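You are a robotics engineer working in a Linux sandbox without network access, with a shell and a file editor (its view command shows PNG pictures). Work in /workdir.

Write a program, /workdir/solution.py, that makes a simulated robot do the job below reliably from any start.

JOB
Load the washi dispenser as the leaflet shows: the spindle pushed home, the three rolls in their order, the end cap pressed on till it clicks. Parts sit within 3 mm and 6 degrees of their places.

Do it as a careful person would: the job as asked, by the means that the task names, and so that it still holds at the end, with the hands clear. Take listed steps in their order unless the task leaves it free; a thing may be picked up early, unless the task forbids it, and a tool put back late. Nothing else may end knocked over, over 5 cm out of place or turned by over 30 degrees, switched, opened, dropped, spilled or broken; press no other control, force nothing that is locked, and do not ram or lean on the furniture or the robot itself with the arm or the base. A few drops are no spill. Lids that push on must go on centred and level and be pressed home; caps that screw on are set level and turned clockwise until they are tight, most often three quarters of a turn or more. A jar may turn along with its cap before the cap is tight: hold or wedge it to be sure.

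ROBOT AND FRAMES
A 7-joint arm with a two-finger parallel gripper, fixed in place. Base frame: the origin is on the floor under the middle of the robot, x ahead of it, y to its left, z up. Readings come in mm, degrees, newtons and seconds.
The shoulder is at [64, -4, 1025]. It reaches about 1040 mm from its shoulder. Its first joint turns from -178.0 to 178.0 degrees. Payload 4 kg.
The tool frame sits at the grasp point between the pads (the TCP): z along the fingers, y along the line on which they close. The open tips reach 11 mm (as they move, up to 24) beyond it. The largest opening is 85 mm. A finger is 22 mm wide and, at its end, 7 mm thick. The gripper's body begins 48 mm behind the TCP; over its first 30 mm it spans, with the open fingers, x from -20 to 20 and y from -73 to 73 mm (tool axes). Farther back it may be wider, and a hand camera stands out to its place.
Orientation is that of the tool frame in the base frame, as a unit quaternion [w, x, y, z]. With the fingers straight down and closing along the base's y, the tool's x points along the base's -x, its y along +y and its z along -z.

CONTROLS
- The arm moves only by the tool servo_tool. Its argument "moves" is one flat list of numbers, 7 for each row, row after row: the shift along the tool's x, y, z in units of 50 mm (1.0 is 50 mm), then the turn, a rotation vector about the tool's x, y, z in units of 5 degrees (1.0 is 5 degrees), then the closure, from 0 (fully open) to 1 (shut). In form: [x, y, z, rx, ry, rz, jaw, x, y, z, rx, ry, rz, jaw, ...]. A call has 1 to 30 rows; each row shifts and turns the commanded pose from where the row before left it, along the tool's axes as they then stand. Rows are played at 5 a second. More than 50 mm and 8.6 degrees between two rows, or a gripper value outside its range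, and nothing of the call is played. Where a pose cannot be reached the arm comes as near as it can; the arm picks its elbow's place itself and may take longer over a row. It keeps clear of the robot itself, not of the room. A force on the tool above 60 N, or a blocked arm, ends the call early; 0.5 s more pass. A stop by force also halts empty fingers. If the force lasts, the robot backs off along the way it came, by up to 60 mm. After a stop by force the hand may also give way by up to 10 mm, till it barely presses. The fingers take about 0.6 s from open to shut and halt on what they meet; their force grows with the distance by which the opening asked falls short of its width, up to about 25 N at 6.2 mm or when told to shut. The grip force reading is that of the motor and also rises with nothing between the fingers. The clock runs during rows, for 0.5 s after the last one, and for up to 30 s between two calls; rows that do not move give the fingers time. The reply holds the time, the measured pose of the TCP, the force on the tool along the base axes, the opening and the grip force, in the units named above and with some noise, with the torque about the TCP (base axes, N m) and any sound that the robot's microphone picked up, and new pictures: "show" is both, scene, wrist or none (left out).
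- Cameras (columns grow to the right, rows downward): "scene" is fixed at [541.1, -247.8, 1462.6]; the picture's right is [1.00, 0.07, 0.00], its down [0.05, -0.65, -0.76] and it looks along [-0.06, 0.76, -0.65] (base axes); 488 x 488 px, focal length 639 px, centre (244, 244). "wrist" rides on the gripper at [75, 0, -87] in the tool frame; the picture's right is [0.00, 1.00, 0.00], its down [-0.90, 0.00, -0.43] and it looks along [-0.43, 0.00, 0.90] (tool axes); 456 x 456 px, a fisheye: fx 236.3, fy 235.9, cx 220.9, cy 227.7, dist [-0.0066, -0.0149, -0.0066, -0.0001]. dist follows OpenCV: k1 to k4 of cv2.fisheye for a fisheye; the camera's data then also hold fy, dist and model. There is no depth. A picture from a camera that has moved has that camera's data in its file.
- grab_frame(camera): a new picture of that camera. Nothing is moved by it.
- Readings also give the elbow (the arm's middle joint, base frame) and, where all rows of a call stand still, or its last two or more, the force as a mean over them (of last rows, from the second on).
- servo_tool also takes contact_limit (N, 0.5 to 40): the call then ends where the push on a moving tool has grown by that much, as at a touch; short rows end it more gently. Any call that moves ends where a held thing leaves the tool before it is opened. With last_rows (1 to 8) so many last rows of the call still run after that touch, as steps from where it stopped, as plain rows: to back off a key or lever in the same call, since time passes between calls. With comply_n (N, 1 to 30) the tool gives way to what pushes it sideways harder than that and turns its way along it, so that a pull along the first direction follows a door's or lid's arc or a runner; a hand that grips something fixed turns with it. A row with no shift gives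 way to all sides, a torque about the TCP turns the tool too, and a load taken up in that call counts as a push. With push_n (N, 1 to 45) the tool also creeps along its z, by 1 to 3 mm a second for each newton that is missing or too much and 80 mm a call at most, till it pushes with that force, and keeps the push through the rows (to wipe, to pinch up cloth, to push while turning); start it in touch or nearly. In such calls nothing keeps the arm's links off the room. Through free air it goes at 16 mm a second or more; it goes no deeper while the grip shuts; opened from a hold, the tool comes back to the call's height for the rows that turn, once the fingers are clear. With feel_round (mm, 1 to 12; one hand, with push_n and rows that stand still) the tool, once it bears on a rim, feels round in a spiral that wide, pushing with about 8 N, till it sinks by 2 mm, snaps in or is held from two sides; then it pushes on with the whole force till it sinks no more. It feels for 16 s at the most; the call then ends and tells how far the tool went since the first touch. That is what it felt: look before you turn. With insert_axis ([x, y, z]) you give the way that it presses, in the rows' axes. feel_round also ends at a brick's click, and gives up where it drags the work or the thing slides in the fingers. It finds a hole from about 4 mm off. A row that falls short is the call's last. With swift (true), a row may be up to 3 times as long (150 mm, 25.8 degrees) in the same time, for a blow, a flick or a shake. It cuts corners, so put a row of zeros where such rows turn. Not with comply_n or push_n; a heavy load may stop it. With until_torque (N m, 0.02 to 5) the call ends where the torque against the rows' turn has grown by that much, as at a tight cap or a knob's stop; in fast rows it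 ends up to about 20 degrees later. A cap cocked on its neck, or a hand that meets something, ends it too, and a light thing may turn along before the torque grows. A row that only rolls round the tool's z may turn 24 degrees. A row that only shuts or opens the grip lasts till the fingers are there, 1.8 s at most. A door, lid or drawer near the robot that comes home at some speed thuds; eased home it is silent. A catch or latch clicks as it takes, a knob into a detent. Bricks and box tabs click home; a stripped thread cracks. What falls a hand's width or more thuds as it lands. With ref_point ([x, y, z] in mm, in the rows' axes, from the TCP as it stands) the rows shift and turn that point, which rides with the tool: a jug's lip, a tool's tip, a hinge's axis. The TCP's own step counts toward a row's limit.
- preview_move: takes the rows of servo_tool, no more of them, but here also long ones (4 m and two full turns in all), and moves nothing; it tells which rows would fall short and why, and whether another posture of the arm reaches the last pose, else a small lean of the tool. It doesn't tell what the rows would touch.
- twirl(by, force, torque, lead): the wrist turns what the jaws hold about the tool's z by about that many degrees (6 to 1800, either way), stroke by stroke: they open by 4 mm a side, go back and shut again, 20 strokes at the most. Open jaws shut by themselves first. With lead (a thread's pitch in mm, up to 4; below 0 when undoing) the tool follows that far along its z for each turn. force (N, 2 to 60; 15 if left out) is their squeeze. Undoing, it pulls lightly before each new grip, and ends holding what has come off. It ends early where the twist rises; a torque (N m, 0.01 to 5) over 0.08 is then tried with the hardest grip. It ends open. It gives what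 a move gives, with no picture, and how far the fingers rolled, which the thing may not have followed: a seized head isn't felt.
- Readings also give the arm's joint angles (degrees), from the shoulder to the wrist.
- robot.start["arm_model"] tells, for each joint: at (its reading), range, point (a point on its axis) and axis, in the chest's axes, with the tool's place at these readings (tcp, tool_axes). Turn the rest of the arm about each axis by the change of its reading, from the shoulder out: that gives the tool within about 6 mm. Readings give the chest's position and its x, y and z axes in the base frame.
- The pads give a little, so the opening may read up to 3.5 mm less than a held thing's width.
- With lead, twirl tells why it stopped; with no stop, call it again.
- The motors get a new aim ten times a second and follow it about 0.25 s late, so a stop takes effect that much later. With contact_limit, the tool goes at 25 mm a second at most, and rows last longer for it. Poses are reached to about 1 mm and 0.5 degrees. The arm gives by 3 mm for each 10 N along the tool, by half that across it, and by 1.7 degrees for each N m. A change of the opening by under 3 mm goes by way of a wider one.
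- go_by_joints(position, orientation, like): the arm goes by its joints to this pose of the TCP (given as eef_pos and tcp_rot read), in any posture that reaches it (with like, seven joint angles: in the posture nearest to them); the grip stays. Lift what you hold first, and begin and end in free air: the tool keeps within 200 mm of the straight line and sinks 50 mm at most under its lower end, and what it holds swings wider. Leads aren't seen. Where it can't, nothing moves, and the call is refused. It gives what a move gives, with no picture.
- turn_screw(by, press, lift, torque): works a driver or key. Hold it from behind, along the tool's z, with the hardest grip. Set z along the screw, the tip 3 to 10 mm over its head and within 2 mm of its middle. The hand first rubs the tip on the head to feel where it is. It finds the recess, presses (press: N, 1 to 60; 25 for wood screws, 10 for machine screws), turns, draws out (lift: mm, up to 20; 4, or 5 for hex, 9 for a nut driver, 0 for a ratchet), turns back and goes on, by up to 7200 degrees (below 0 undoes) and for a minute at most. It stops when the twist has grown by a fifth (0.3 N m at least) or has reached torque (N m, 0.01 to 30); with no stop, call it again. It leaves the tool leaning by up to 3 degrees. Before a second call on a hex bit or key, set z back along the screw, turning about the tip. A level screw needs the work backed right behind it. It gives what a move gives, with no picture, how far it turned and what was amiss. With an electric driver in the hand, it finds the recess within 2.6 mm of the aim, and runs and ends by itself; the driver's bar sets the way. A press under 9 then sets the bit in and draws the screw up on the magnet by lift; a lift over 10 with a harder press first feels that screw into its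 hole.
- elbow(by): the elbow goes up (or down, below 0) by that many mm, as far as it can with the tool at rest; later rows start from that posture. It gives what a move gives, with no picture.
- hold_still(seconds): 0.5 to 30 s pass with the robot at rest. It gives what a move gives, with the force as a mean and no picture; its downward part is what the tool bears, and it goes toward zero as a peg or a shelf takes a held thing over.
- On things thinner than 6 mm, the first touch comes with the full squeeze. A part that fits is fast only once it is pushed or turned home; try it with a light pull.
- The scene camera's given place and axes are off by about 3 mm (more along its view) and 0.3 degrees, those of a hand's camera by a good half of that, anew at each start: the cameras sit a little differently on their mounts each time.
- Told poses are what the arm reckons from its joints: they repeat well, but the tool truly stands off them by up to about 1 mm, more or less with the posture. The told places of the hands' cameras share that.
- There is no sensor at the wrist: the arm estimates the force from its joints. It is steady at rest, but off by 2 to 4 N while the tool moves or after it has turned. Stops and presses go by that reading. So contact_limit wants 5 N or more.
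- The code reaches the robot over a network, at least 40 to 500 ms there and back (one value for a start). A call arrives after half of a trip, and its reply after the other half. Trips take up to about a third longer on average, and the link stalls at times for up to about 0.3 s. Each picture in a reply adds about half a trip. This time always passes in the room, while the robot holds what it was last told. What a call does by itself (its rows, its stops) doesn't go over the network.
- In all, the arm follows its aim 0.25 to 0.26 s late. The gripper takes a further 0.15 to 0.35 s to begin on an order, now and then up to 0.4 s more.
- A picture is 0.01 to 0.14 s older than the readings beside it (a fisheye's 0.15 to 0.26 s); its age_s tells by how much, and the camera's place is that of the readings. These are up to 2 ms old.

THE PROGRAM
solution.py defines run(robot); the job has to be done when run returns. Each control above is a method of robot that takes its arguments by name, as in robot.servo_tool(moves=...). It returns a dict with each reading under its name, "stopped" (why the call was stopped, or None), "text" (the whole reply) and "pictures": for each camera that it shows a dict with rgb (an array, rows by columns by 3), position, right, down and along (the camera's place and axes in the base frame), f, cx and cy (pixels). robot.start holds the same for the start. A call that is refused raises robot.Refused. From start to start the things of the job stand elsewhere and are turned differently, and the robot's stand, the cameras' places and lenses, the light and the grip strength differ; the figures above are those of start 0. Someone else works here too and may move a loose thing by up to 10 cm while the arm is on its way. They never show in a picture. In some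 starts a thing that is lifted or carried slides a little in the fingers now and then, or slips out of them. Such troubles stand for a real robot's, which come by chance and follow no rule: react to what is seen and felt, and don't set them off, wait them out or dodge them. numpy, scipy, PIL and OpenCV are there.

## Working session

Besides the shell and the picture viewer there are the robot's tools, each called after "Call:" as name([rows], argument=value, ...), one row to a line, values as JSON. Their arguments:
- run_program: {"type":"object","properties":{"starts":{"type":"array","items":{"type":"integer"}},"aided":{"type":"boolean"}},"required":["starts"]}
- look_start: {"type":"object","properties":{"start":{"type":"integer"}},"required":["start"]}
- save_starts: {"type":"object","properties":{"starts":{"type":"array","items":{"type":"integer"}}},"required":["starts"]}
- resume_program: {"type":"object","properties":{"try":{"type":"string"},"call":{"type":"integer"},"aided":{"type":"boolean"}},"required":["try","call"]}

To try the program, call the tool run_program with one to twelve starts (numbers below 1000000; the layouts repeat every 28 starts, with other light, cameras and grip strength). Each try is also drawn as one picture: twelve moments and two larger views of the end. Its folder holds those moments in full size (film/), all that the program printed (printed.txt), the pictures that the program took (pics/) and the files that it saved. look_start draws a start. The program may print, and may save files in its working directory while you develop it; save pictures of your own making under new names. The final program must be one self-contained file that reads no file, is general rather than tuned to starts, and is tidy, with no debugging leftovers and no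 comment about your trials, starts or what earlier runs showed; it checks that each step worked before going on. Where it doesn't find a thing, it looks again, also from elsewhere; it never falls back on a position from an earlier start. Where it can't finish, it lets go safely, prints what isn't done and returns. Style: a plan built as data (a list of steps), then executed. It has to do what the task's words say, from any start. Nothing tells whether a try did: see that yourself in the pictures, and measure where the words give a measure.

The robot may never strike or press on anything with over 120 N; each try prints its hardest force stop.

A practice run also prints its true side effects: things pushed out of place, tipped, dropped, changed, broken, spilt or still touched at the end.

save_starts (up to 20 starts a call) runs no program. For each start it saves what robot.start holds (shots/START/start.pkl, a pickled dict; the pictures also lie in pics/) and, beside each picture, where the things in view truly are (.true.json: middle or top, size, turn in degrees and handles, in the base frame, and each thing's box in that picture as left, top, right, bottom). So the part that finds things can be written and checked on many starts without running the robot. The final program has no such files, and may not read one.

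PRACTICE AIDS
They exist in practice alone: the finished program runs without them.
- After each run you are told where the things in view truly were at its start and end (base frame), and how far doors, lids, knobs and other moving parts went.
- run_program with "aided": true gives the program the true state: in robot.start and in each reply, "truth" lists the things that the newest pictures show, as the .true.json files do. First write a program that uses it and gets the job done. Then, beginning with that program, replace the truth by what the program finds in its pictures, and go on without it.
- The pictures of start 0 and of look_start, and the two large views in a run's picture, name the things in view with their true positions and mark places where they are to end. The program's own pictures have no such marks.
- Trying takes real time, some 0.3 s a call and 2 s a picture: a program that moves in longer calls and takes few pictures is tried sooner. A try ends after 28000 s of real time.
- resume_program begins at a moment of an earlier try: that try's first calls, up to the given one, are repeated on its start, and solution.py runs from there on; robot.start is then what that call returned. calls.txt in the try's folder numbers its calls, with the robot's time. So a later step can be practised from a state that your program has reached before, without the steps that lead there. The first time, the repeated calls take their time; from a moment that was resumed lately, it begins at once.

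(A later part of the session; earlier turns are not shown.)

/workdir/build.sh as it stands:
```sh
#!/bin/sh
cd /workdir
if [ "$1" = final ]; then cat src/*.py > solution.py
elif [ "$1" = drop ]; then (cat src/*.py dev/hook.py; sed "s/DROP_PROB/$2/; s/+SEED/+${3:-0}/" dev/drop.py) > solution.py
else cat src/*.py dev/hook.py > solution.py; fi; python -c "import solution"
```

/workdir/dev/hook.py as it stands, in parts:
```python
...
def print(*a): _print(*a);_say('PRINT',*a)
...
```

```bash
cd /workdir && ./build.sh final && wc -l solution.py && awk 'length>120' solution.py | wc -l && grep -n -i -E "open\(|pickle|truth|debug|TODO|start [0-9]|trial|run [0-9]|import " solution.py; python -m pyflakes solution.py 2>&1 | head; cp solution.py final_candidate_1.py; cat src/b_vision.py
```

```text
1391 solution.py
0
7:from copy import copy
8:from dataclasses import dataclass, field
9:from functools import cached_property
10:from itertools import product
12:import cv2
13:import numpy as np
14:from scipy.spatial import KDTree
15:from scipy.spatial.transform import Rotation
python3.13: No module named pyflakes


# ---------------------------------------------------------------- pictures

HUES = {"pink": (0.42, 0.12), "green": (-0.26, -0.19), "purple": (0.19, 0.36), "wood": (0.19, -0.31)}
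EDGE_BINS = 8
MAP_CELL = 4.0
PICTURE = 456  # side of the hand camera's picture, in pixels


def sample(image, pixels):
    """The image's values at pixels of any array shape, interpolated."""
    where = pixels.reshape(-1, pixels.shape[-2], 2).astype(np.float32)
    values = cv2.remap(image, where, None, cv2.INTER_LINEAR, borderMode=cv2.BORDER_REPLICATE)
    return values.reshape(pixels.shape[:-1] + image.shape[2:])


class View:
    """A picture of the hand camera, with the pose and the opening of the hand that took it."""

    def __init__(self, picture, tool, width, camera_shift=np.zeros(3)):
        self.rgb = picture["rgb"].astype(np.float32)
        self.tool, self.hand = tool, hand_shape(width)
        self.covers = [(self.hand, tool)]  # what rides with the camera and hides the room
        self.edge_cache = {}
        axes = Rotation.from_matrix(np.column_stack([picture[k] for k in ("right", "down", "along")]))
        self.axes = axes.as_matrix()
        self.eye = picture["position"] + tool[:3, :3] @ camera_shift
        self.focal = np.array([picture["f"], picture["fy"]])
        self.centre = np.array([picture["cx"], picture["cy"]])
        self.lens = np.append(np.array(picture["dist"])[::-1], 1)

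    def project(self, points):
        q = (points - self.eye) @ self.axes
        radius = np.hypot(q[:, 0], q[:, 1]) + 1e-9
        angle = np.arctan2(radius, q[:, 2])
        return self.centre + self.focal * q[:, :2] * (angle * np.polyval(self.lens, angle ** 2) / radius)[:, None]

    def on_plane(self, pixels, height):
        """Where the rays of these pixels meet a level plane; far away if they don't."""
        q = (pixels - self.centre) / self.focal
        radius = np.hypot(q[:, 0], q[:, 1]) + 1e-9
        angle = radius
        for _ in range(4):
            angle = radius / np.polyval(self.lens, np.minimum(angle, 1.2) ** 2)
        rays = np.column_stack([q * (np.sin(angle) / radius)[:, None], np.cos(angle)]) @ self.axes.T
        return self.eye + rays * ((height - self.eye[2]) / np.minimum(rays[:, 2], -1e-3))[:, None]

    def shows(self, points, others=()):
        """Which points lie in the picture, hidden neither by the hand nor by others (shape, pose)."""
        pixels = self.project(points)
        seen = (np.linalg.norm(pixels - self.centre, axis=1) < 225) & (np.abs(pixels - 227.5) < 220).all(1)
        for shape, pose in [*self.covers, *others]:
            back = inverse(pose)
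            seen &= ~shape.hides(carry(back, points), carry(back, self.eye))
        return seen

    def outline(self, shape, pose, others=()):
        """A shape's visible edge points (own frame), their pixels and normals, and the share in view."""
        points, directions = shape.outline(carry(inverse(pose), self.eye))
        seen = self.shows(carry(pose, points), others)
        points, directions = points[seen], directions[seen]
        pixels = self.project(carry(pose, points))
        along = unit(self.project(carry(pose, points + 0.1 * directions)) - pixels)
        return points, pixels, along[:, ::-1] * (-1, 1), seen.mean()

    def patches(self, shape, pose, others=()):
        """Each colour of a shape that is in view, with the pixels that should have it."""
        for colour, points in shape.patches.items():
            points = carry(pose, points[~shape.hides(points, carry(inverse(pose), self.eye))])
            points = points[self.shows(points, others)]
            if len(points):
                yield colour, self.project(points)

    @cached_property
    def grey(self):
        """The colour of the table: that of the even, pale areas that fill most of the picture."""
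        smooth = cv2.GaussianBlur(self.rgb, (0, 0), 1.5)[30:300:3, 60:400:3].reshape(-1, 3) + 4
        hue = np.log(smooth[:, [0, 2]] / smooth[:, [1]])
        pale = smooth[(np.abs(hue) < 0.22).all(1) & (smooth.mean(1) > 45) & (smooth.max(1) < 250)]
        return np.median(pale / pale.mean(1, keepdims=True), axis=0) * np.percentile(pale.mean(1), 35)

    @cached_property
    def channels(self):
        """Brightness and two opponent colours, in units of the table's brightness."""
        r, g, b = np.moveaxis(self.rgb / self.grey.astype(np.float32), 2, 0)
        return np.dstack([(r + g + b) / 3, r - g, b - (r + g) / 2])

    @cached_property
    def colours(self):
        """For each colour, how surely each pixel has it (0 to 1)."""
        logs = np.log((cv2.GaussianBlur(self.rgb, (0, 0), 0.8) + 6) / (self.grey + 6)).astype(np.float32)
        hue, light = logs[..., [0, 2]] - logs[..., [1]], logs.mean(2)
        strength = np.linalg.norm(hue, axis=2) + 1e-6
        pale = np.clip((0.3 - strength) / 0.1, 0, 1)
        around = cv2.medianBlur(np.clip(light * 80 + 160, 0, 255).astype(np.uint8), 101) / np.float32(80) - 2
        rough = np.hypot(*np.gradient(cv2.GaussianBlur(light, (0, 0), 1.5)))
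        maps = {"pale": pale * np.clip((light + 1.0) / 0.4, 0, 1),
                "white": pale * np.clip((light - around) / 0.3, 0, 1),
                "plain": pale * np.clip(1.5 - rough / 0.02, 0, 1)}
        for name, wanted in HUES.items():
            likeness = np.clip((hue @ unit(np.array(wanted)) / strength - 0.84) / 0.09, 0, 1)
            maps[name] = (likeness * np.clip((strength - 0.1) / 0.1, 0, 1)).astype(np.float32)
        return maps

    def edge_image(self, shading):
        return self.channels * np.float32([shading, 1, 1])

    def edge_maps(self, shading):
        """For each direction, how clear an edge across it is near each pixel (0 to 1)."""
        if shading in self.edge_cache:
            return self.edge_cache[shading]
        image = cv2.GaussianBlur(self.edge_image(shading), (0, 0), 0.9)
        dy, dx = np.gradient(image, axis=(0, 1))
        whole = np.sqrt((dx ** 2 + dy ** 2).sum(2)) + 1e-6
        maps = []
        for angle in np.arange(EDGE_BINS) * np.pi / EDGE_BINS:
            across = np.linalg.norm(dx * np.cos(angle) + dy * np.sin(angle), axis=2)
            maps.append((across / whole) ** 6 * across ** 2 / (across ** 2 + 0.022 ** 2))
        return self.edge_cache.setdefault(shading, np.array(maps, np.float32))


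# ---------------------------------------------------------------- fitting shapes to pictures

def nearest_edges(image, pixels, normals, reach):
    """How far along each normal the clearest edge within reach lies, and whether there is one."""
    pitch = 0.25
    steps = np.arange(-reach - 2.5, reach + 2.6, pitch)
    across = pixels[:, None] + normals[:, None] * steps[:, None]
    along = (normals[:, ::-1] * (1, -1))[:, None]
    profile = np.mean([sample(image, across + k * along) for k in (-1.2, 0, 1.2)], axis=0)
    offsets = np.arange(-8, 9) * pitch
    kernel = offsets * np.exp(-0.5 * (offsets / 0.7) ** 2)
    slope = np.linalg.norm(cv2.filter2D(profile, -1, kernel[None] / (kernel @ offsets)), axis=2)
    left, middle, right = slope[:, :-2], slope[:, 1:-1], slope[:, 2:]
    steps = steps[1:-1]
    peaks = (middle > left) & (middle >= right) & (np.abs(steps) <= reach) & (middle > 0.012)
    best = np.where(peaks, np.sqrt(middle) * np.exp(-(steps / reach) ** 2), 0).argmax(1)
    a, b, c, found = (v[np.arange(len(best)), best] for v in (left, middle, right, peaks))
    return steps[best] + pitch * np.clip(0.5 * (a - c) / (a - 2 * b + c - 1e-9), -1, 1), found


def fit(shape, views, guess, spread, others=(), reach=5.0):
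    """Move a guessed pose till the shape's edges lie on those of the pictures.

    spread says how far off the guess may be, along and about the shape's own axes. Returns the
    pose and its support: the share of its visible edges that the pictures show.
    """
    six = np.zeros(6)
    prior = np.diag(1 / np.square(spread))
    images = [view.edge_image(shape.shading) for view in views]
    support = 0.0
    for band in np.append(np.geomspace(reach, 1.5, 6), [1.5, 1.5]):
        pose = guess @ nudge(six)
        slopes, misses, count = [], [], 0
        for view, image in zip(views, images):
            points, pixels, normals, _ = view.outline(shape, pose, others)
            if len(points) < 8:
                continue
            offsets, found = nearest_edges(image, pixels, normals, band)
            moved = [view.project(carry(guess @ nudge(six + 0.01 * e), points)) for e in np.eye(6)]
            slopes.append(np.column_stack([((m - pixels) * normals).sum(1) / 0.01 for m in moved])[found])
            misses.append(offsets[found])
            count += len(points)
        if not count:
            return pose, 0.0
        slopes, misses, step = np.vstack(slopes), np.concatenate(misses), np.zeros(6)
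        for _ in range(4):
            weighted = slopes.T / (1 + ((misses - slopes @ step) / (0.35 * band)) ** 2)
            step = np.linalg.solve(weighted @ slopes + prior, weighted @ misses - prior @ six)
        six = six + step
        support = (np.abs(misses - slopes @ step) < 0.8).sum() / count
    return guess @ nudge(six), support


def turned_to_its_hole(pose, view):
    """The cap's pose, turned round if need be, so that the hole lies on its inner face."""
    eye = carry(inverse(pose), view.eye)
    if abs(unit(eye)[0]) < 0.3:
        return pose
    middle, ring = (sample(view.channels[..., 0], view.project(carry(pose, circle(np.sign(eye[0]) * 7.3, r)[0]))).mean()
                    for r in (3.0, 10.0))
    return pose if (middle < 0.935 * ring) == (eye[0] < 0) else pose @ HALF_TURN


def peg_covered(axis, views):
    """How surely something pale hides the peg of a spindle that lies along this axis (0 to 1)."""
    peg = carry(axis, circle(53.5, 4.95, (50, 130), 1.0)[0])
    return np.mean([sample(view.colours["pale"], view.project(peg)) for view in views])


# ---------------------------------------------------------------- searching pictures

def rate(shape, view, pose, others=(), radius=0, least_share=0.5):
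    """How well a pose matches a picture's edges and colours (None if it is out of view).

    The pose may be shifted by up to radius pixels; the best rating and its pose are returned.
    """
    _, pixels, normals, share = view.outline(shape, pose, others)
    if share < least_share:
        return None, pose
    shifts = grid(range(-radius, radius + 1), range(-radius, radius + 1), [0])[:, :2].astype(int)

    def spots(at):
        at = np.clip(np.rint(at).astype(int), radius, PICTURE - 1 - radius)
        return (at @ (1, PICTURE))[:, None] + shifts @ (1, PICTURE)

    bins = np.rint(np.arctan2(normals[:, 1], normals[:, 0]) / np.pi * EDGE_BINS).astype(int) % EDGE_BINS
    rating = view.edge_maps(shape.shading).take(bins[:, None] * PICTURE ** 2 + spots(pixels)).mean(0)
    for colour, pixels in view.patches(shape, pose, others):
        rating = rating * np.sqrt(view.colours[colour].take(spots(pixels)).mean(0))
    best = rating.argmax()
    pixel = view.project(pose[None, :3, 3]) + shifts[best]
    return rating[best], make_pose(view.on_plane(pixel, pose[2, 3])[0], pose[:3, :3])


def rate_in_all(shape, views, pose, others=()):
    """The mean rating over the pictures that have the pose in view; a single one counts for less."""
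    ratings = [r for r, _ in (rate(shape, view, pose, others, 1, 0.4) for view in views) if r is not None]
    return sum(ratings) / (len(ratings) + (0.15 if len(ratings) < len(views) else 0))


def fit_widely(shape, views, guess, spread, span, others=()):
    """Like fit, for a guess that may be off by up to span; colours that don't match halve the support."""
    steps = [step * np.arange(-(most // step), most // step + 1) for most, step in zip(span, (4, 4, 4, 10, 10, 10))]
    starts = [guess @ nudge(np.array(six, float)) for six in product(*steps)]
    starts.sort(key=lambda start: -(rate(shape, views[-1], start, others, 2, 0.15)[0] or 0))

    def refined(start):
        pose, support = fit(shape, views, start, spread, others)
        return pose, support * (1 if colour_match(shape, views, pose, others) > 0.25 else 0.5)

    return refined(max(map(refined, [guess] + starts[:5]), key=lambda hit: hit[1])[0])


def colour_match(shape, views, pose, others=()):
    """The share of a shape's visible surface that has the right colour in the pictures."""
    shares = [sample(view.colours[colour], pixels).mean()
              for view in views for colour, pixels in view.patches(shape, pose, others)]
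    return np.mean(shares) if shares else 0.0


def top_view(views, colour, height):
    """A map of a colour on a level plane, from all pictures together, and the place of each cell."""
    xs, ys = np.arange(100, 1000, MAP_CELL), np.arange(-350, 850, MAP_CELL)
    points = grid(xs, ys, [height])
    total, weight = np.zeros(len(points)), np.full(len(points), 1e-20)
    for view in views:
        distance = np.linalg.norm(points - view.eye, axis=1)
        near = np.flatnonzero(distance < 2.2 * (view.eye[2] - height))
        near = near[view.shows(points[near])]
        columns, rows = np.rint(view.project(points[near])).astype(int).T
        total[near] += view.colours[colour][rows, columns] / distance[near] ** 4
        weight[near] += 1 / distance[near] ** 4
    return (total / weight).reshape(len(ys), len(xs)), points


def bare_map(views):
    """Which cells of the table's plane look bare, and the place of each cell."""
    image, cells = top_view(views, "plain", TABLE)
    return cv2.morphologyEx(np.uint8(image > 0.85), cv2.MORPH_OPEN, np.ones((4, 4))), cells


class Table:
    """The table top, from its front edge to the foot of the leaflets that lean on the wall."""

    def __init__(self, views):
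        bare, cells = bare_map(views)
        _, labels = cv2.connectedComponents(bare, connectivity=4)
        areas = np.bincount(labels[labels > 0], minlength=2)
        points = cells[(areas > 0.3 * areas.max())[labels].ravel()]
        if len(points) < 1000:
            raise Trouble("the table is not to be seen")

        def front_edge(angle):
            """The clearest line across this direction that has a band of bare table behind it."""
            counts = np.histogram(points @ heading(angle), np.arange(200, 1100, 5))[0]
            rise = (counts[3:-40] - counts[:-43]) * np.convolve(counts, np.ones(40), "valid")[4:]
            return rise.max(), angle, 205 + 5 * rise.argmax()

        _, angle, self.front = max(map(front_edge, np.arange(0, 90, 0.5)))
        self.inward, self.along = heading(angle), heading(angle + 90)
        self.back = self.front + TABLE_DEPTH
        self.end = np.percentile(self.bare_offsets(views, 120), 0.7)
        self.map_clutter(views)

    def bare_offsets(self, views, width):
        """How far along the table the bare cells lie, in a strip behind its front edge."""
        bare, cells = bare_map(views)
        depth = cells @ self.inward - self.front
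        return cells[(bare.ravel() > 0) & (depth > 10) & (depth < width)] @ self.along

    def trace_end(self, views):
        """Follow the table on from where it was last seen, to the first break in it."""
        counts = np.histogram(self.end - self.bare_offsets(views, 190), np.arange(0, 120, 8))[0]
        self.end -= 8 * np.append(counts < 8, True).argmax()

    def map_clutter(self, views):
        """Note which spots of the table top are not bare."""
        image, points = top_view(views, "plain", TABLE)
        points = points[cv2.morphologyEx(np.uint8(image < 0.5), cv2.MORPH_OPEN, np.ones((2, 2))).ravel() > 0]
        self.clutter = points[self.bears(points) & (points @ self.inward > self.front + 15)]

    def bears(self, points):
        depth = points @ self.inward
        return (depth > self.front) & (depth < self.back + 15) & (points @ self.along > self.end - 10)

    def clearance(self, points):
        """How far the points keep from the leaflets and the wall behind them."""
        return (self.back + np.minimum(0.27 * (points[:, 2] - TABLE), 75) - points @ self.inward).min()

    def middle(self, near, height):
        """The point over the table's middle line that is nearest to another."""
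        return self.along * (near @ self.along) + self.inward * (0.6 * self.front + 0.4 * self.back) + Z * height


def lying(pose):
    """Whether a part's axis is far from level."""
    return abs(pose[2, 0]) > 0.35


def spots_of_colour(views, table, colour, height, size):
    """The spots of a colour and size on the table, the clearest first."""
    image, points = top_view(views, colour, height)
    spots = (cv2.GaussianBlur(image, (0, 0), size / MAP_CELL)
             - 0.8 * cv2.GaussianBlur(image, (0, 0), 2.2 * size / MAP_CELL))
    peaks = np.flatnonzero((spots > 0.03) & (spots == cv2.dilate(spots, np.ones((7, 7)))))
    peaks = peaks[table.bears(points[peaks])]
    return points[peaks[np.argsort(-spots.take(peaks))]]


def search(shape, views, table, others=()):
    """The likeliest poses of a shape in the pictures, each with its rating, the best first."""
    colour, middle, size = shape.mark
    hints = []
    for spot in spots_of_colour(views, table, colour, TABLE + shape.lies[0][1] + middle[2], size)[:10]:
        view = min(views, key=lambda v: np.linalg.norm(v.project(spot[None]) - v.centre + (0, 50))
                   + 500 * ~v.shows(spot[None])[0])
        radius = int((7 + size / 3) * view.focal[0] / np.linalg.norm(spot - view.eye))
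        for axis, height in shape.lies:
            pose = axis_pose(view.on_plane(view.project(spot[None]), TABLE + height + middle[2])[0], axis)
            hints.append(rate(shape, view, shifted(pose, -pose[:3, :3] @ middle), others, radius))
    hints = sorted((hint for hint in hints if hint[0]), key=lambda hint: -hint[0])
    tried, found = [], []
    for rating, pose in hints:
        if len(tried) == 6 or rating < 0.5 * hints[0][0]:
            break
        if not any(alike(pose, other, 7, 25) for other in tried):
            tried.append(pose)
            pose, _ = fit(shape, views, pose, (5, 5, 3, 0.01, 6 if lying(pose) else 0.5, 6), others)
            found.append((rate_in_all(shape, views, pose, others), pose))
    return sorted(found, key=lambda hit: -hit[0])
```

Call:
run_program(starts=[4004,4005,4006,4007,4008,4009,4010,4011,4012,4013,4014,4015])

```text
start 4004: the program ran to its end; ended at 493 s after 212 calls; force stops 0; side effects: none; picture: runs/028_start4004/film.png
truly, at the start (base frame, mm): washi dispenser middle [455.0, 570.0, 780.0], turned 76.0 degrees; wooden spindle middle [719.0, 250.0, 760.0], turned 37.0 degrees; pink washi roll middle [614.0, 457.0, 767.0], turned -137.0 degrees; green washi roll middle [585.0, 356.0, 767.0], turned 38.0 degrees; purple washi roll middle [551.0, 399.0, 767.0], turned 38.0 degrees; end cap middle [650.0, 416.0, 767.0], turned 43.0 degrees; diary middle [691.0, -251.0, 1184.0], turned -135.0 degrees; diary middle [664.0, -277.0, 1180.0], turned -135.0 degrees; thick catalogue middle [733.0, -274.0, 896.0], turned -135.0 degrees; thick catalogue middle [696.0, -310.0, 896.0], turned -135.0 degrees; spindle rest middle [723.0, 246.0, 745.0], turned -53.0 degrees
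truly, at the end (base frame, mm): washi dispenser middle [399.0, 596.0, 780.0], turned 77.0 degrees; wooden spindle middle [385.0, 592.0, 797.0], turned -118.0 degrees; pink washi roll middle [383.0, 583.0, 796.0], turned -120.0 degrees; green washi roll middle [386.0, 597.0, 796.0], turned -119.0 degrees; purple washi roll middle [390.0, 612.0, 796.0], turned -27.0 degrees; end cap middle [393.0, 629.0, 796.0], turned -18.0 degrees; purple bead middle [292.0, 637.0, 757.0], turned -45.0 degrees; knurled end knob middle [332.0, 677.0, 758.0], turned -135.0 degrees; gold spacer middle [259.0, 670.0, 754.0], turned -45.0 degrees; bead board middle [279.0, 689.0, 748.0], turned -45.0 degrees; green bead middle [299.0, 709.0, 757.0], turned -45.0 degrees; heart bead middle [227.0, 702.0, 760.0], turned -45.0 degrees; gold spacer middle [266.0, 742.0, 754.0], turned -45.0 degrees; marble pen holder middle [184.0, 806.0, 762.0], turned -45.0 degrees; leaflet middle [639.0, 639.0, 883.0], turned -45.0 degrees; roll rest middle [569.0, 378.0, 745.0], turned -53.0 degrees
The dispenser is loaded.

start 4005: the program ran to its end; ended at 331 s after 178 calls; force stops 0; side effects: none; picture: runs/028_start4005/film.png
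truly, at the start (base frame, mm): washi dispenser middle [413.0, 361.0, 780.0], turned 63.0 degrees; wooden spindle middle [668.0, 153.0, 760.0], turned 45.0 degrees; pink washi roll middle [618.0, 350.0, 767.0], turned -146.0 degrees; green washi roll middle [585.0, 257.0, 767.0], turned 58.0 degrees; purple washi roll middle [539.0, 287.0, 767.0], turned 58.0 degrees; end cap middle [647.0, 304.0, 767.0], turned 34.0 degrees; roll rest middle [562.0, 273.0, 745.0], turned -32.0 degrees; roll rest middle [632.0, 327.0, 745.0], turned -56.0 degrees; leaflet middle [588.0, 549.0, 883.0], turned -46.0 degrees; spindle rest middle [672.0, 149.0, 745.0], turned -45.0 degrees
truly, at the end (base frame, mm): washi dispenser middle [413.0, 361.0, 780.0], turned 63.0 degrees; wooden spindle middle [398.0, 360.0, 797.0], turned -152.0 degrees; pink washi roll middle [394.0, 351.0, 797.0], turned -36.0 degrees; green washi roll middle [401.0, 365.0, 796.0], turned -155.0 degrees; purple washi roll middle [408.0, 378.0, 796.0], turned 169.0 degrees; end cap middle [416.0, 394.0, 796.0], turned -32.0 degrees; purple bead middle [221.0, 566.0, 757.0], turned -45.0 degrees; knurled end knob middle [261.0, 606.0, 758.0], turned -135.0 degrees; roll rest middle [563.0, 273.0, 745.0], turned -33.0 degrees; gold spacer middle [189.0, 599.0, 754.0], turned -45.0 degrees; bead board middle [208.0, 619.0, 748.0], turned -45.0 degrees; leaflet middle [588.0, 549.0, 883.0], turned -46.0 degrees; green bead middle [228.0, 639.0, 757.0], turned -45.0 degrees; heart bead middle [156.0, 631.0, 760.0], turned -45.0 degrees; roll rest middle [633.0, 327.0, 745.0], turned -56.0 degrees; gold spacer middle [196.0, 671.0, 754.0], turned -45.0 degrees
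The dispenser is loaded.

start 4006: the program ran to its end; ended at 297 s after 180 calls; force stops 0; side effects: none; picture: runs/028_start4006/film.png
truly, at the start (base frame, mm): washi dispenser middle [460.0, 337.0, 780.0], turned -23.0 degrees; wooden spindle middle [781.0, 50.0, 760.0], turned 62.0 degrees; pink washi roll middle [717.0, 195.0, 767.0], turned -151.0 degrees; green washi roll middle [628.0, 102.0, 767.0], turned 40.0 degrees; purple washi roll middle [593.0, 144.0, 767.0], turned 40.0 degrees; end cap middle [741.0, 146.0, 767.0], turned 28.0 degrees; purple bead middle [363.0, 425.0, 757.0], turned -45.0 degrees; knurled end knob middle [402.0, 465.0, 758.0], turned -135.0 degrees; gold spacer middle [330.0, 457.0, 754.0], turned -45.0 degrees; green bead middle [370.0, 497.0, 757.0], turned -45.0 degrees; bead board middle [350.0, 477.0, 748.0], turned -45.0 degrees; heart bead middle [298.0, 490.0, 760.0], turned -45.0 degrees; gold spacer middle [337.0, 530.0, 754.0], turned -45.0 degrees; leaflet middle [704.0, 421.0, 883.0], turned -42.0 degrees; roll rest middle [611.0, 124.0, 745.0], turned -50.0 degrees; marble pen holder middle [255.0, 594.0, 762.0], turned -45.0 degrees
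truly, at the end (base frame, mm): washi dispenser middle [459.0, 337.0, 780.0], turned -23.0 degrees; pink washi roll middle [449.0, 355.0, 797.0], turned -175.0 degrees; green washi roll middle [462.0, 349.0, 796.0], turned 117.0 degrees; purple washi roll middle [476.0, 343.0, 796.0], turned 81.0 degrees; end cap middle [493.0, 336.0, 796.0], turned -146.0 degrees; roll rest middle [612.0, 124.0, 745.0], turned -50.0 degrees; purple bead middle [363.0, 425.0, 757.0], turned -45.0 degrees; leaflet middle [704.0, 421.0, 883.0], turned -42.0 degrees; knurled end knob middle [402.0, 465.0, 758.0], turned -135.0 degrees; gold spacer middle [330.0, 457.0, 754.0], turned -45.0 degrees; roll rest middle [730.0, 171.0, 745.0], turned -62.0 degrees; green bead middle [370.0, 497.0, 757.0], turned -45.0 degrees; bead board middle [350.0, 477.0, 748.0], turned -45.0 degrees; heart bead middle [298.0, 490.0, 760.0], turned -45.0 degrees; gold spacer middle [337.0, 530.0, 754.0], turned -45.0 degrees; spindle rest middle [787.0, 48.0, 745.0], turned -27.0 degrees
The dispenser is loaded.

start 4007: the program ran to its end; ended at 340 s after 180 calls; force stops 0; side effects: none; picture: runs/028_start4007/film.png
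truly, at the start (base frame, mm): washi dispenser middle [427.0, 545.0, 780.0], turned 141.0 degrees; wooden spindle middle [741.0, 174.0, 760.0], turned 59.0 degrees; pink washi roll middle [597.0, 408.0, 767.0], turned -148.0 degrees; green washi roll middle [597.0, 230.0, 767.0], turned 66.0 degrees; purple washi roll middle [546.0, 252.0, 767.0], turned 66.0 degrees; end cap middle [624.0, 360.0, 767.0], turned 31.0 degrees; roll rest middle [572.0, 242.0, 745.0], turned -24.0 degrees; spindle rest middle [747.0, 172.0, 745.0], turned -31.0 degrees
truly, at the end (base frame, mm): washi dispenser middle [427.0, 545.0, 780.0], turned 141.0 degrees; pink washi roll middle [432.0, 525.0, 797.0], turned -122.0 degrees; green washi roll middle [420.0, 534.0, 796.0], turned 43.0 degrees; purple washi roll middle [408.0, 543.0, 796.0], turned -18.0 degrees; end cap middle [394.0, 554.0, 796.0], turned -108.0 degrees; purple bead middle [292.0, 566.0, 757.0], turned -45.0 degrees; knurled end knob middle [332.0, 606.0, 758.0], turned -135.0 degrees; gold spacer middle [259.0, 599.0, 754.0], turned -45.0 degrees; green bead middle [299.0, 639.0, 757.0], turned -45.0 degrees; bead board middle [279.0, 619.0, 748.0], turned -45.0 degrees; heart bead middle [227.0, 631.0, 760.0], turned -45.0 degrees; gold spacer middle [266.0, 671.0, 754.0], turned -45.0 degrees; marble pen holder middle [184.0, 735.0, 762.0], turned -45.0 degrees; leaflet middle [638.0, 557.0, 883.0], turned -44.0 degrees; roll rest middle [611.0, 384.0, 745.0], turned -58.0 degrees; leaflet middle [328.0, 879.0, 883.0], turned -45.0 degrees
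The dispenser is loaded.

start 4008: the program ran to its end; ended at 351 s after 180 calls; force stops 0; side effects: none; picture: runs/028_start4008/film.png
truly, at the start (base frame, mm): washi dispenser middle [547.0, 407.0, 780.0], turned 24.0 degrees; wooden spindle middle [791.0, 166.0, 760.0], turned 60.0 degrees; pink washi roll middle [689.0, 276.0, 767.0], turned -130.0 degrees; green washi roll middle [708.0, 64.0, 767.0], turned 29.0 degrees; purple washi roll middle [681.0, 112.0, 767.0], turned 29.0 degrees; end cap middle [730.0, 239.0, 767.0], turned 50.0 degrees; roll rest middle [695.0, 88.0, 745.0], turned -61.0 degrees; roll rest middle [709.0, 257.0, 745.0], turned -40.0 degrees
truly, at the end (base frame, mm): washi dispenser middle [545.0, 407.0, 780.0], turned 25.0 degrees; pink washi roll middle [524.0, 411.0, 797.0], turned -72.0 degrees; green washi roll middle [538.0, 418.0, 796.0], turned 133.0 degrees; purple washi roll middle [552.0, 424.0, 796.0], turned 141.0 degrees; end cap middle [568.0, 432.0, 796.0], turned -84.0 degrees; leaflet middle [753.0, 445.0, 883.0], turned -45.0 degrees; roll rest middle [709.0, 257.0, 745.0], turned -40.0 degrees; knurled end knob middle [438.0, 500.0, 758.0], turned -135.0 degrees; purple bead middle [398.0, 460.0, 757.0], turned -45.0 degrees; green bead middle [405.0, 533.0, 757.0], turned -45.0 degrees; spindle rest middle [796.0, 162.0, 745.0], turned -30.0 degrees; bead board middle [385.0, 513.0, 748.0], turned -45.0 degrees; gold spacer middle [365.0, 493.0, 754.0], turned -45.0 degrees; roll rest middle [694.0, 87.0, 745.0], turned -61.0 degrees; gold spacer middle [373.0, 565.0, 754.0], turned -45.0 degrees; heart bead middle [333.0, 525.0, 760.0], turned -45.0 degrees
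The dispenser is loaded.

start 4009: the program ran to its end; ended at 350 s after 191 calls; force stops 0; side effects: none; picture: runs/028_start4009/film.png
truly, at the start (base frame, mm): washi dispenser middle [603.0, 325.0, 780.0], turned 87.0 degrees; wooden spindle middle [713.0, 63.0, 760.0], turned 40.0 degrees; pink washi roll middle [723.0, 260.0, 767.0], turned -127.0 degrees; green washi roll middle [700.0, 180.0, 767.0], turned 42.0 degrees; purple washi roll middle [663.0, 221.0, 767.0], turned 42.0 degrees; end cap middle [766.0, 226.0, 767.0], turned 53.0 degrees; heart bead middle [298.0, 561.0, 760.0], turned -45.0 degrees; gold spacer middle [330.0, 528.0, 754.0], turned -45.0 degrees; purple bead middle [363.0, 496.0, 757.0], turned -45.0 degrees; bead board middle [350.0, 548.0, 748.0], turned -45.0 degrees; green bead middle [370.0, 568.0, 757.0], turned -45.0 degrees; gold spacer middle [337.0, 600.0, 754.0], turned -45.0 degrees; marble pen holder middle [254.0, 665.0, 762.0], turned -45.0 degrees; knurled end knob middle [402.0, 535.0, 758.0], turned -135.0 degrees
truly, at the end (base frame, mm): washi dispenser middle [567.0, 368.0, 780.0], turned 86.0 degrees; wooden spindle middle [555.0, 362.0, 797.0], turned -174.0 degrees; pink washi roll middle [554.0, 352.0, 797.0], turned -174.0 degrees; green washi roll middle [555.0, 367.0, 796.0], turned -14.0 degrees; purple washi roll middle [557.0, 382.0, 796.0], turned -17.0 degrees; end cap middle [558.0, 400.0, 796.0], turned -16.0 degrees; purple bead middle [363.0, 496.0, 757.0], turned -45.0 degrees; knurled end knob middle [402.0, 535.0, 758.0], turned -135.0 degrees; leaflet middle [728.0, 455.0, 883.0], turned -48.0 degrees; gold spacer middle [330.0, 528.0, 754.0], turned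 -45.0 degrees; roll rest middle [680.0, 200.0, 745.0], turned -48.0 degrees; green bead middle [370.0, 568.0, 757.0], turned -45.0 degrees; bead board middle [350.0, 548.0, 748.0], turned -45.0 degrees; roll rest middle [744.0, 242.0, 745.0], turned -36.0 degrees; heart bead middle [298.0, 561.0, 760.0], turned -45.0 degrees; gold spacer middle [337.0, 600.0, 754.0], turned -45.0 degrees
The dispenser is loaded.

start 4010: the program ran to its end; ended at 397 s after 198 calls; force stops 0; side effects: none; picture: runs/028_start4010/film.png
truly, at the start (base frame, mm): washi dispenser middle [483.0, 323.0, 780.0], turned -66.0 degrees; wooden spindle middle [820.0, 111.0, 760.0], turned 40.0 degrees; pink washi roll middle [595.0, 243.0, 767.0], turned -138.0 degrees; green washi roll middle [675.0, 80.0, 767.0], turned 47.0 degrees; purple washi roll middle [635.0, 117.0, 767.0], turned 47.0 degrees; end cap middle [630.0, 201.0, 767.0], turned 42.0 degrees; roll rest middle [656.0, 99.0, 745.0], turned -43.0 degrees; roll rest middle [612.0, 222.0, 745.0], turned -48.0 degrees; spindle rest middle [824.0, 107.0, 745.0], turned -50.0 degrees
truly, at the end (base frame, mm): washi dispenser middle [483.0, 323.0, 780.0], turned -66.0 degrees; wooden spindle middle [491.0, 334.0, 797.0], turned -164.0 degrees; pink washi roll middle [487.0, 343.0, 797.0], turned -165.0 degrees; green washi roll middle [494.0, 330.0, 796.0], turned 43.0 degrees; purple washi roll middle [500.0, 316.0, 796.0], turned 76.0 degrees; end cap middle [507.0, 300.0, 796.0], turned 53.0 degrees; roll rest middle [612.0, 222.0, 745.0], turned -48.0 degrees; purple bead middle [363.0, 425.0, 757.0], turned -45.0 degrees; knurled end knob middle [402.0, 465.0, 758.0], turned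 -135.0 degrees; leaflet middle [687.0, 398.0, 883.0], turned -48.0 degrees; gold spacer middle [330.0, 458.0, 754.0], turned -45.0 degrees; bead board middle [350.0, 477.0, 748.0], turned -45.0 degrees; green bead middle [370.0, 497.0, 757.0], turned -45.0 degrees; heart bead middle [298.0, 490.0, 760.0], turned -45.0 degrees; gold spacer middle [337.0, 530.0, 754.0], turned -45.0 degrees; spindle rest middle [824.0, 107.0, 745.0], turned -50.0 degrees
The dispenser is loaded.

start 4011: the program ran to its end; ended at 390 s after 185 calls; force stops 0; side effects: none; picture: runs/028_start4011/film.png
truly, at the start (base frame, mm): washi dispenser middle [438.0, 378.0, 780.0], turned 104.0 degrees; wooden spindle middle [694.0, 67.0, 760.0], turned 35.0 degrees; pink washi roll middle [536.0, 280.0, 767.0], turned -135.0 degrees; green washi roll middle [544.0, 139.0, 767.0], turned 62.0 degrees; purple washi roll middle [496.0, 165.0, 767.0], turned 62.0 degrees; end cap middle [573.0, 239.0, 767.0], turned 44.0 degrees; purple bead middle [257.0, 460.0, 757.0], turned -45.0 degrees; knurled end knob middle [296.0, 500.0, 758.0], turned -135.0 degrees; gold spacer middle [224.0, 493.0, 754.0], turned -45.0 degrees; green bead middle [264.0, 532.0, 757.0], turned -45.0 degrees; bead board middle [244.0, 513.0, 748.0], turned -45.0 degrees; heart bead middle [192.0, 525.0, 760.0], turned -45.0 degrees; gold spacer middle [231.0, 565.0, 754.0], turned -45.0 degrees; marble pen holder middle [148.0, 629.0, 762.0], turned -45.0 degrees; leaflet middle [604.0, 462.0, 883.0], turned -45.0 degrees; roll rest middle [554.0, 259.0, 745.0], turned -45.0 degrees
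truly, at the end (base frame, mm): washi dispenser middle [438.0, 378.0, 780.0], turned 104.0 degrees; wooden spindle middle [427.0, 368.0, 797.0], turned -120.0 degrees; pink washi roll middle [430.0, 358.0, 796.0], turned -130.0 degrees; green washi roll middle [426.0, 373.0, 796.0], turned 0.0 degrees; purple washi roll middle [422.0, 388.0, 795.0], turned -96.0 degrees; end cap middle [418.0, 405.0, 796.0], turned -85.0 degrees; purple bead middle [257.0, 460.0, 757.0], turned -45.0 degrees; knurled end knob middle [296.0, 500.0, 758.0], turned -135.0 degrees; roll rest middle [554.0, 259.0, 745.0], turned -45.0 degrees; roll rest middle [520.0, 152.0, 745.0], turned -27.0 degrees; leaflet middle [604.0, 462.0, 883.0], turned -45.0 degrees; gold spacer middle [224.0, 493.0, 754.0], turned -45.0 degrees; green bead middle [264.0, 532.0, 757.0], turned -45.0 degrees; bead board middle [244.0, 513.0, 748.0], turned -45.0 degrees; heart bead middle [192.0, 525.0, 760.0], turned -45.0 degrees; gold spacer middle [231.0, 565.0, 754.0], turned -45.0 degrees
The dispenser is loaded.

start 4012: the program ran to its end; ended at 322 s after 179 calls; force stops 0; side effects: none; picture: runs/028_start4012/film.png
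truly, at the start (base frame, mm): washi dispenser middle [406.0, 490.0, 780.0], turned 142.0 degrees; wooden spindle middle [770.0, 187.0, 760.0], turned 68.0 degrees; pink washi roll middle [616.0, 357.0, 767.0], turned -136.0 degrees; green washi roll middle [624.0, 197.0, 767.0], turned 43.0 degrees; purple washi roll middle [586.0, 237.0, 767.0], turned 43.0 degrees; end cap middle [652.0, 317.0, 767.0], turned 44.0 degrees; roll rest middle [606.0, 218.0, 745.0], turned -47.0 degrees; roll rest middle [634.0, 337.0, 745.0], turned -46.0 degrees
truly, at the end (base frame, mm): washi dispenser middle [406.0, 490.0, 780.0], turned 142.0 degrees; pink washi roll middle [412.0, 470.0, 796.0], turned -28.0 degrees; green washi roll middle [400.0, 479.0, 796.0], turned 39.0 degrees; purple washi roll middle [388.0, 488.0, 796.0], turned 32.0 degrees; end cap middle [374.0, 499.0, 796.0], turned -25.0 degrees; purple bead middle [292.0, 566.0, 757.0], turned -45.0 degrees; knurled end knob middle [332.0, 606.0, 758.0], turned -135.0 degrees; gold spacer middle [259.0, 599.0, 754.0], turned -45.0 degrees; bead board middle [279.0, 619.0, 748.0], turned -45.0 degrees; green bead middle [299.0, 639.0, 757.0], turned -45.0 degrees; gold spacer middle [266.0, 671.0, 754.0], turned -45.0 degrees; marble pen holder middle [184.0, 735.0, 762.0], turned -45.0 degrees; leaflet middle [667.0, 522.0, 883.0], turned -45.0 degrees; roll rest middle [633.0, 336.0, 745.0], turned -46.0 degrees; roll rest middle [606.0, 219.0, 745.0], turned -46.0 degrees; leaflet middle [328.0, 879.0, 883.0], turned -45.0 degrees
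The dispenser is loaded.

start 4013: the program ran to its end; ended at 367 s after 177 calls; force stops 0; side effects: none; picture: runs/028_start4013/film.png
truly, at the start (base frame, mm): washi dispenser middle [550.0, 379.0, 780.0], turned 130.0 degrees; wooden spindle middle [757.0, 169.0, 760.0], turned 22.0 degrees; pink washi roll middle [661.0, 335.0, 767.0], turned -141.0 degrees; green washi roll middle [607.0, 198.0, 767.0], turned 43.0 degrees; purple washi roll middle [570.0, 238.0, 767.0], turned 43.0 degrees; end cap middle [694.0, 291.0, 767.0], turned 39.0 degrees; diary middle [691.0, -322.0, 1184.0], turned -135.0 degrees; diary middle [613.0, -402.0, 1188.0], turned -135.0 degrees; diary middle [585.0, -428.0, 1188.0], turned -135.0 degrees; thick catalogue middle [697.0, -381.0, 896.0], turned -135.0 degrees; thick catalogue middle [733.0, -344.0, 896.0], turned -135.0 degrees
truly, at the end (base frame, mm): washi dispenser middle [551.0, 379.0, 780.0], turned 130.0 degrees; wooden spindle middle [545.0, 366.0, 797.0], turned 22.0 degrees; pink washi roll middle [552.0, 358.0, 797.0], turned -132.0 degrees; green washi roll middle [542.0, 370.0, 796.0], turned 25.0 degrees; purple washi roll middle [533.0, 381.0, 795.0], turned 22.0 degrees; end cap middle [521.0, 395.0, 796.0], turned -108.0 degrees; roll rest middle [590.0, 219.0, 745.0], turned -47.0 degrees; roll rest middle [678.0, 314.0, 745.0], turned -51.0 degrees; leaflet middle [656.0, 527.0, 883.0], turned -42.0 degrees; spindle rest middle [760.0, 164.0, 745.0], turned -68.0 degrees; purple bead middle [292.0, 566.0, 757.0], turned -45.0 degrees; knurled end knob middle [332.0, 606.0, 758.0], turned -135.0 degrees; gold spacer middle [259.0, 599.0, 754.0], turned -45.0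 degrees
The dispenser is loaded.

start 4014: the program ran to its end; ended at 356 s after 180 calls; force stops 0; side effects: none; picture: runs/028_start4014/film.png
truly, at the start (base frame, mm): washi dispenser middle [505.0, 293.0, 780.0], turned 82.0 degrees; wooden spindle middle [675.0, 41.0, 760.0], turned 57.0 degrees; pink washi roll middle [638.0, 235.0, 767.0], turned -128.0 degrees; green washi roll middle [615.0, 168.0, 767.0], turned 46.0 degrees; purple washi roll middle [576.0, 206.0, 767.0], turned 46.0 degrees; end cap middle [680.0, 200.0, 767.0], turned 51.0 degrees; spindle rest middle [680.0, 38.0, 745.0], turned -33.0 degrees; roll rest middle [596.0, 188.0, 745.0], turned -44.0 degrees; diary middle [691.0, -392.0, 1184.0], turned -135.0 degrees
truly, at the end (base frame, mm): washi dispenser middle [505.0, 291.0, 780.0], turned 83.0 degrees; wooden spindle middle [491.0, 286.0, 797.0], turned -16.0 degrees; pink washi roll middle [490.0, 276.0, 797.0], turned -16.0 degrees; green washi roll middle [492.0, 291.0, 796.0], turned -16.0 degrees; purple washi roll middle [494.0, 306.0, 796.0], turned -27.0 degrees; end cap middle [496.0, 323.0, 796.0], turned -149.0 degrees; roll rest middle [596.0, 187.0, 745.0], turned -45.0 degrees; leaflet middle [645.0, 454.0, 883.0], turned -47.0 degrees; roll rest middle [660.0, 218.0, 745.0], turned -38.0 degrees; purple bead middle [292.0, 496.0, 757.0], turned -45.0 degrees; knurled end knob middle [332.0, 535.0, 758.0], turned -135.0 degrees; gold spacer middle [259.0, 528.0, 754.0], turned -45.0 degrees; bead board middle [279.0, 548.0, 748.0], turned -45.0 degrees; green bead middle [299.0, 568.0, 757.0], turned -45.0 degrees; spindle rest middle [680.0, 38.0, 745.0], turned -33.0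 degrees; heart bead middle [227.0, 561.0, 760.0], turned -45.0 degrees
The dispenser is loaded.

start 4015: the program ran to its end; ended at 375 s after 180 calls; force stops 0; side effects: none; picture: runs/028_start4015/film.png
truly, at the start (base frame, mm): washi dispenser middle [478.0, 278.0, 780.0], turned 15.0 degrees; wooden spindle middle [745.0, -37.0, 760.0], turned 37.0 degrees; pink washi roll middle [669.0, 182.0, 767.0], turned -132.0 degrees; green washi roll middle [655.0, 91.0, 767.0], turned 43.0 degrees; purple washi roll middle [618.0, 131.0, 767.0], turned 43.0 degrees; end cap middle [709.0, 144.0, 767.0], turned 48.0 degrees; purple bead middle [327.0, 390.0, 757.0], turned -45.0 degrees; knurled end knob middle [367.0, 429.0, 758.0], turned -135.0 degrees; gold spacer middle [295.0, 422.0, 754.0], turned -45.0 degrees; green bead middle [334.0, 462.0, 757.0], turned -45.0 degrees; bead board middle [315.0, 442.0, 748.0], turned -45.0 degrees; heart bead middle [262.0, 455.0, 760.0], turned -45.0 degrees; gold spacer middle [302.0, 494.0, 754.0], turned -45.0 degrees; leaflet middle [673.0, 363.0, 883.0], turned -45.0 degrees; marble pen holder middle [219.0, 559.0, 762.0], turned -45.0 degrees; leaflet middle [363.0, 703.0, 883.0], turned -45.0 degrees
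truly, at the end (base frame, mm): washi dispenser middle [476.0, 278.0, 780.0], turned 15.0 degrees; pink washi roll middle [457.0, 285.0, 797.0], turned -83.0 degrees; green washi roll middle [472.0, 290.0, 796.0], turned 117.0 degrees; purple washi roll middle [486.0, 293.0, 796.0], turned 117.0 degrees; end cap middle [504.0, 298.0, 796.0], turned -131.0 degrees; leaflet middle [673.0, 363.0, 883.0], turned -45.0 degrees; roll rest middle [638.0, 113.0, 745.0], turned -47.0 degrees; roll rest middle [688.0, 162.0, 745.0], turned -42.0 degrees; knurled end knob middle [367.0, 429.0, 758.0], turned -135.0 degrees; purple bead middle [327.0, 390.0, 757.0], turned -45.0 degrees; green bead middle [334.0, 462.0, 757.0], turned -45.0 degrees; gold spacer middle [295.0, 422.0, 754.0], turned -45.0 degrees; bead board middle [315.0, 442.0, 748.0], turned -45.0 degrees; spindle rest middle [749.0, -42.0, 745.0], turned -53.0 degrees; heart bead middle [262.0, 455.0, 760.0], turned -45.0 degrees; gold spacer middle [302.0, 494.0, 754.0], turned -45.0 degrees
The dispenser is loaded.
```

```bash
cd /workdir && ls runs/028_start4004 runs/028_start4004/film && cat > /tmp/chk.py <<'E'
import numpy as np
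D={4004:((399,596,77),(383,583,796),(386,597,796),(390,612,796),(393,629,796)),
4005:((413,361,63),(394,351,797),(401,365,796),(408,378,796),(416,394,796)),
4006:((459,337,-23),(449,355,797),(462,349,796),(476,343,796),(493,336,796)),
4007:((427,545,141),(432,525,797),(420,534,796),(408,543,796),(394,554,796)),
4008:((545,407,25),(524,411,797),(538,418,796),(552,424,796),(568,432,796)),
4009:((567,368,86),(554,352,797),(555,367,796),(557,382,796),(558,400,796)),
4010:((483,323,-66),(487,343,797),(494,330,796),(500,316,796),(507,300,796)),
4011:((438,378,104),(430,358,796),(426,373,796),(422,388,795),(418,405,796)),
4012:((406,490,142),(412,470,796),(400,479,796),(388,488,796),(374,499,796)),
4013:((551,379,130),(552,358,797),(542,370,796),(533,381,795),(521,395,796)),
4014:((505,291,83),(490,276,797),(492,291,796),(494,306,796),(496,323,796)),
4015:((476,278,15),(457,285,797),(472,290,796),(486,293,796),(504,298,796))}
h=lambda a:np.array([np.cos(np.radians(a)),np.sin(np.radians(a))])
for s,(d,*ps) in D.items():
    so=np.array(d[:2])-25.7*h(d[2])+12.5*h(d[2]+90)
    print(s,[("%.1f/%.1f"%((np.array(p[:2])-so)@h(d[2]),(np.array(p[:2])-so)@h(d[2]+90))) for p in ps])
E
python /tmp/chk.py; for s in 4004 4009 4010; do echo == $s; cat runs/028_start$s/printed.txt; done; grep -i -c -E "snap|click" runs/028_start40*/calls.txt; head -5 runs/028_start4004/calls.txt
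```

```text
runs/028_start4004:
calls.txt
film
film.png
pics
printed.txt
solution.py

runs/028_start4004/film:
00_0s.png
01_40s.png
02_59s.png
03_86s.png
04_112s.png
05_148s.png
06_178s.png
07_221s.png
08_273s.png
09_340s.png
10_403s.png
11_493s.png
4004 ['9.4/0.2', '23.8/0.4', '39.3/-0.1', '56.5/0.8']
4005 ['8.2/-0.1', '23.8/0.0', '38.6/-0.3', '56.5/-0.2']
4006 ['9.5/0.2', '23.8/-0.3', '39.0/-0.3', '57.4/-0.1']
4007 ['9.2/-0.1', '24.2/0.5', '39.2/1.0', '57.0/1.3']
4008 ['8.4/0.0', '24.0/0.4', '39.2/-0.1', '57.1/0.4']
4009 ['8.8/-0.6', '23.9/-0.6', '39.0/-1.5', '57.0/-1.3']
4010 ['9.1/-0.7', '23.8/0.4', '39.0/0.2', '56.5/0.1']
4011 ['8.2/0.1', '23.8/0.4', '39.3/0.6', '56.7/0.4']
4012 ['8.7/-0.4', '23.7/-0.1', '38.7/0.2', '56.5/0.1']
4013 ['9.0/0.2', '24.6/0.2', '38.8/0.0', '57.2/0.2']
4014 ['9.0/0.6', '24.1/0.4', '39.2/0.2', '56.4/0.3']
4015 ['9.2/-0.8', '24.9/0.1', '39.2/-0.6', '57.9/-0.4']
== 4004
The dispenser is loaded.
== 4009
The dispenser is loaded.
== 4010
The dispenser is loaded.
runs/028_start4004/calls.txt:0
runs/028_start4005/calls.txt:0
runs/028_start4006/calls.txt:0
runs/028_start4007/calls.txt:0
runs/028_start4008/calls.txt:0
runs/028_start4009/calls.txt:0
runs/028_start4010/calls.txt:0
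runs/028_start4011/calls.txt:0
runs/028_start4012/calls.txt:0
runs/028_start4013/calls.txt:0
runs/028_start4014/calls.txt:0
runs/028_start4015/calls.txt:0
1 2.6 s elbow
2 7.6 s servo_tool
3 9.0 s servo_tool
4 11.6 s servo_tool
5 13.0 s servo_tool
```

View /workdir/runs/028_start4004/film.png

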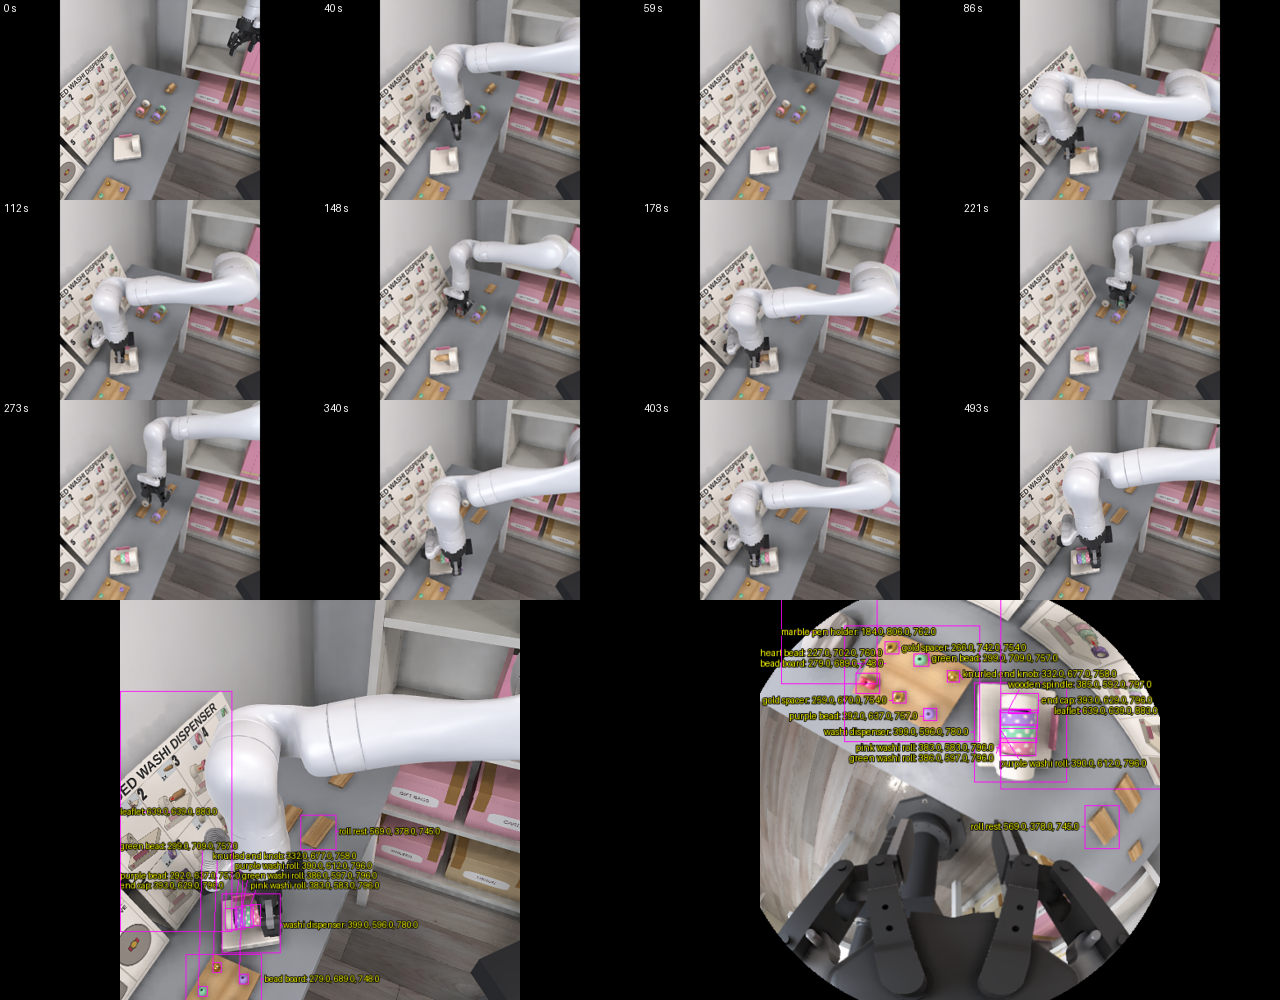

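```bash
cd /workdir && ls runs/028_start4009/pics | tail -4 && python - <<'E'
import glob, cv2, numpy as np
ims=[]
for d in sorted(glob.glob('runs/028_start*')):
    f=sorted(glob.glob(d+'/pics/*wrist.png'))[-2]
    im=cv2.imread(f)[20:280,100:360]
    im=cv2.resize(im,(390,390),interpolation=cv2.INTER_CUBIC)
    cv2.putText(im,d[-4:],(5,22),0,0.7,(0,255,255),2); ims.append(im)
cv2.imwrite('v/final12.png',np.vstack([np.hstack(ims[i:i+4]) for i in (0,4,8)]))
E
```

```text
222_wrist.json
222_wrist.png
224_wrist.json
224_wrist.png
```

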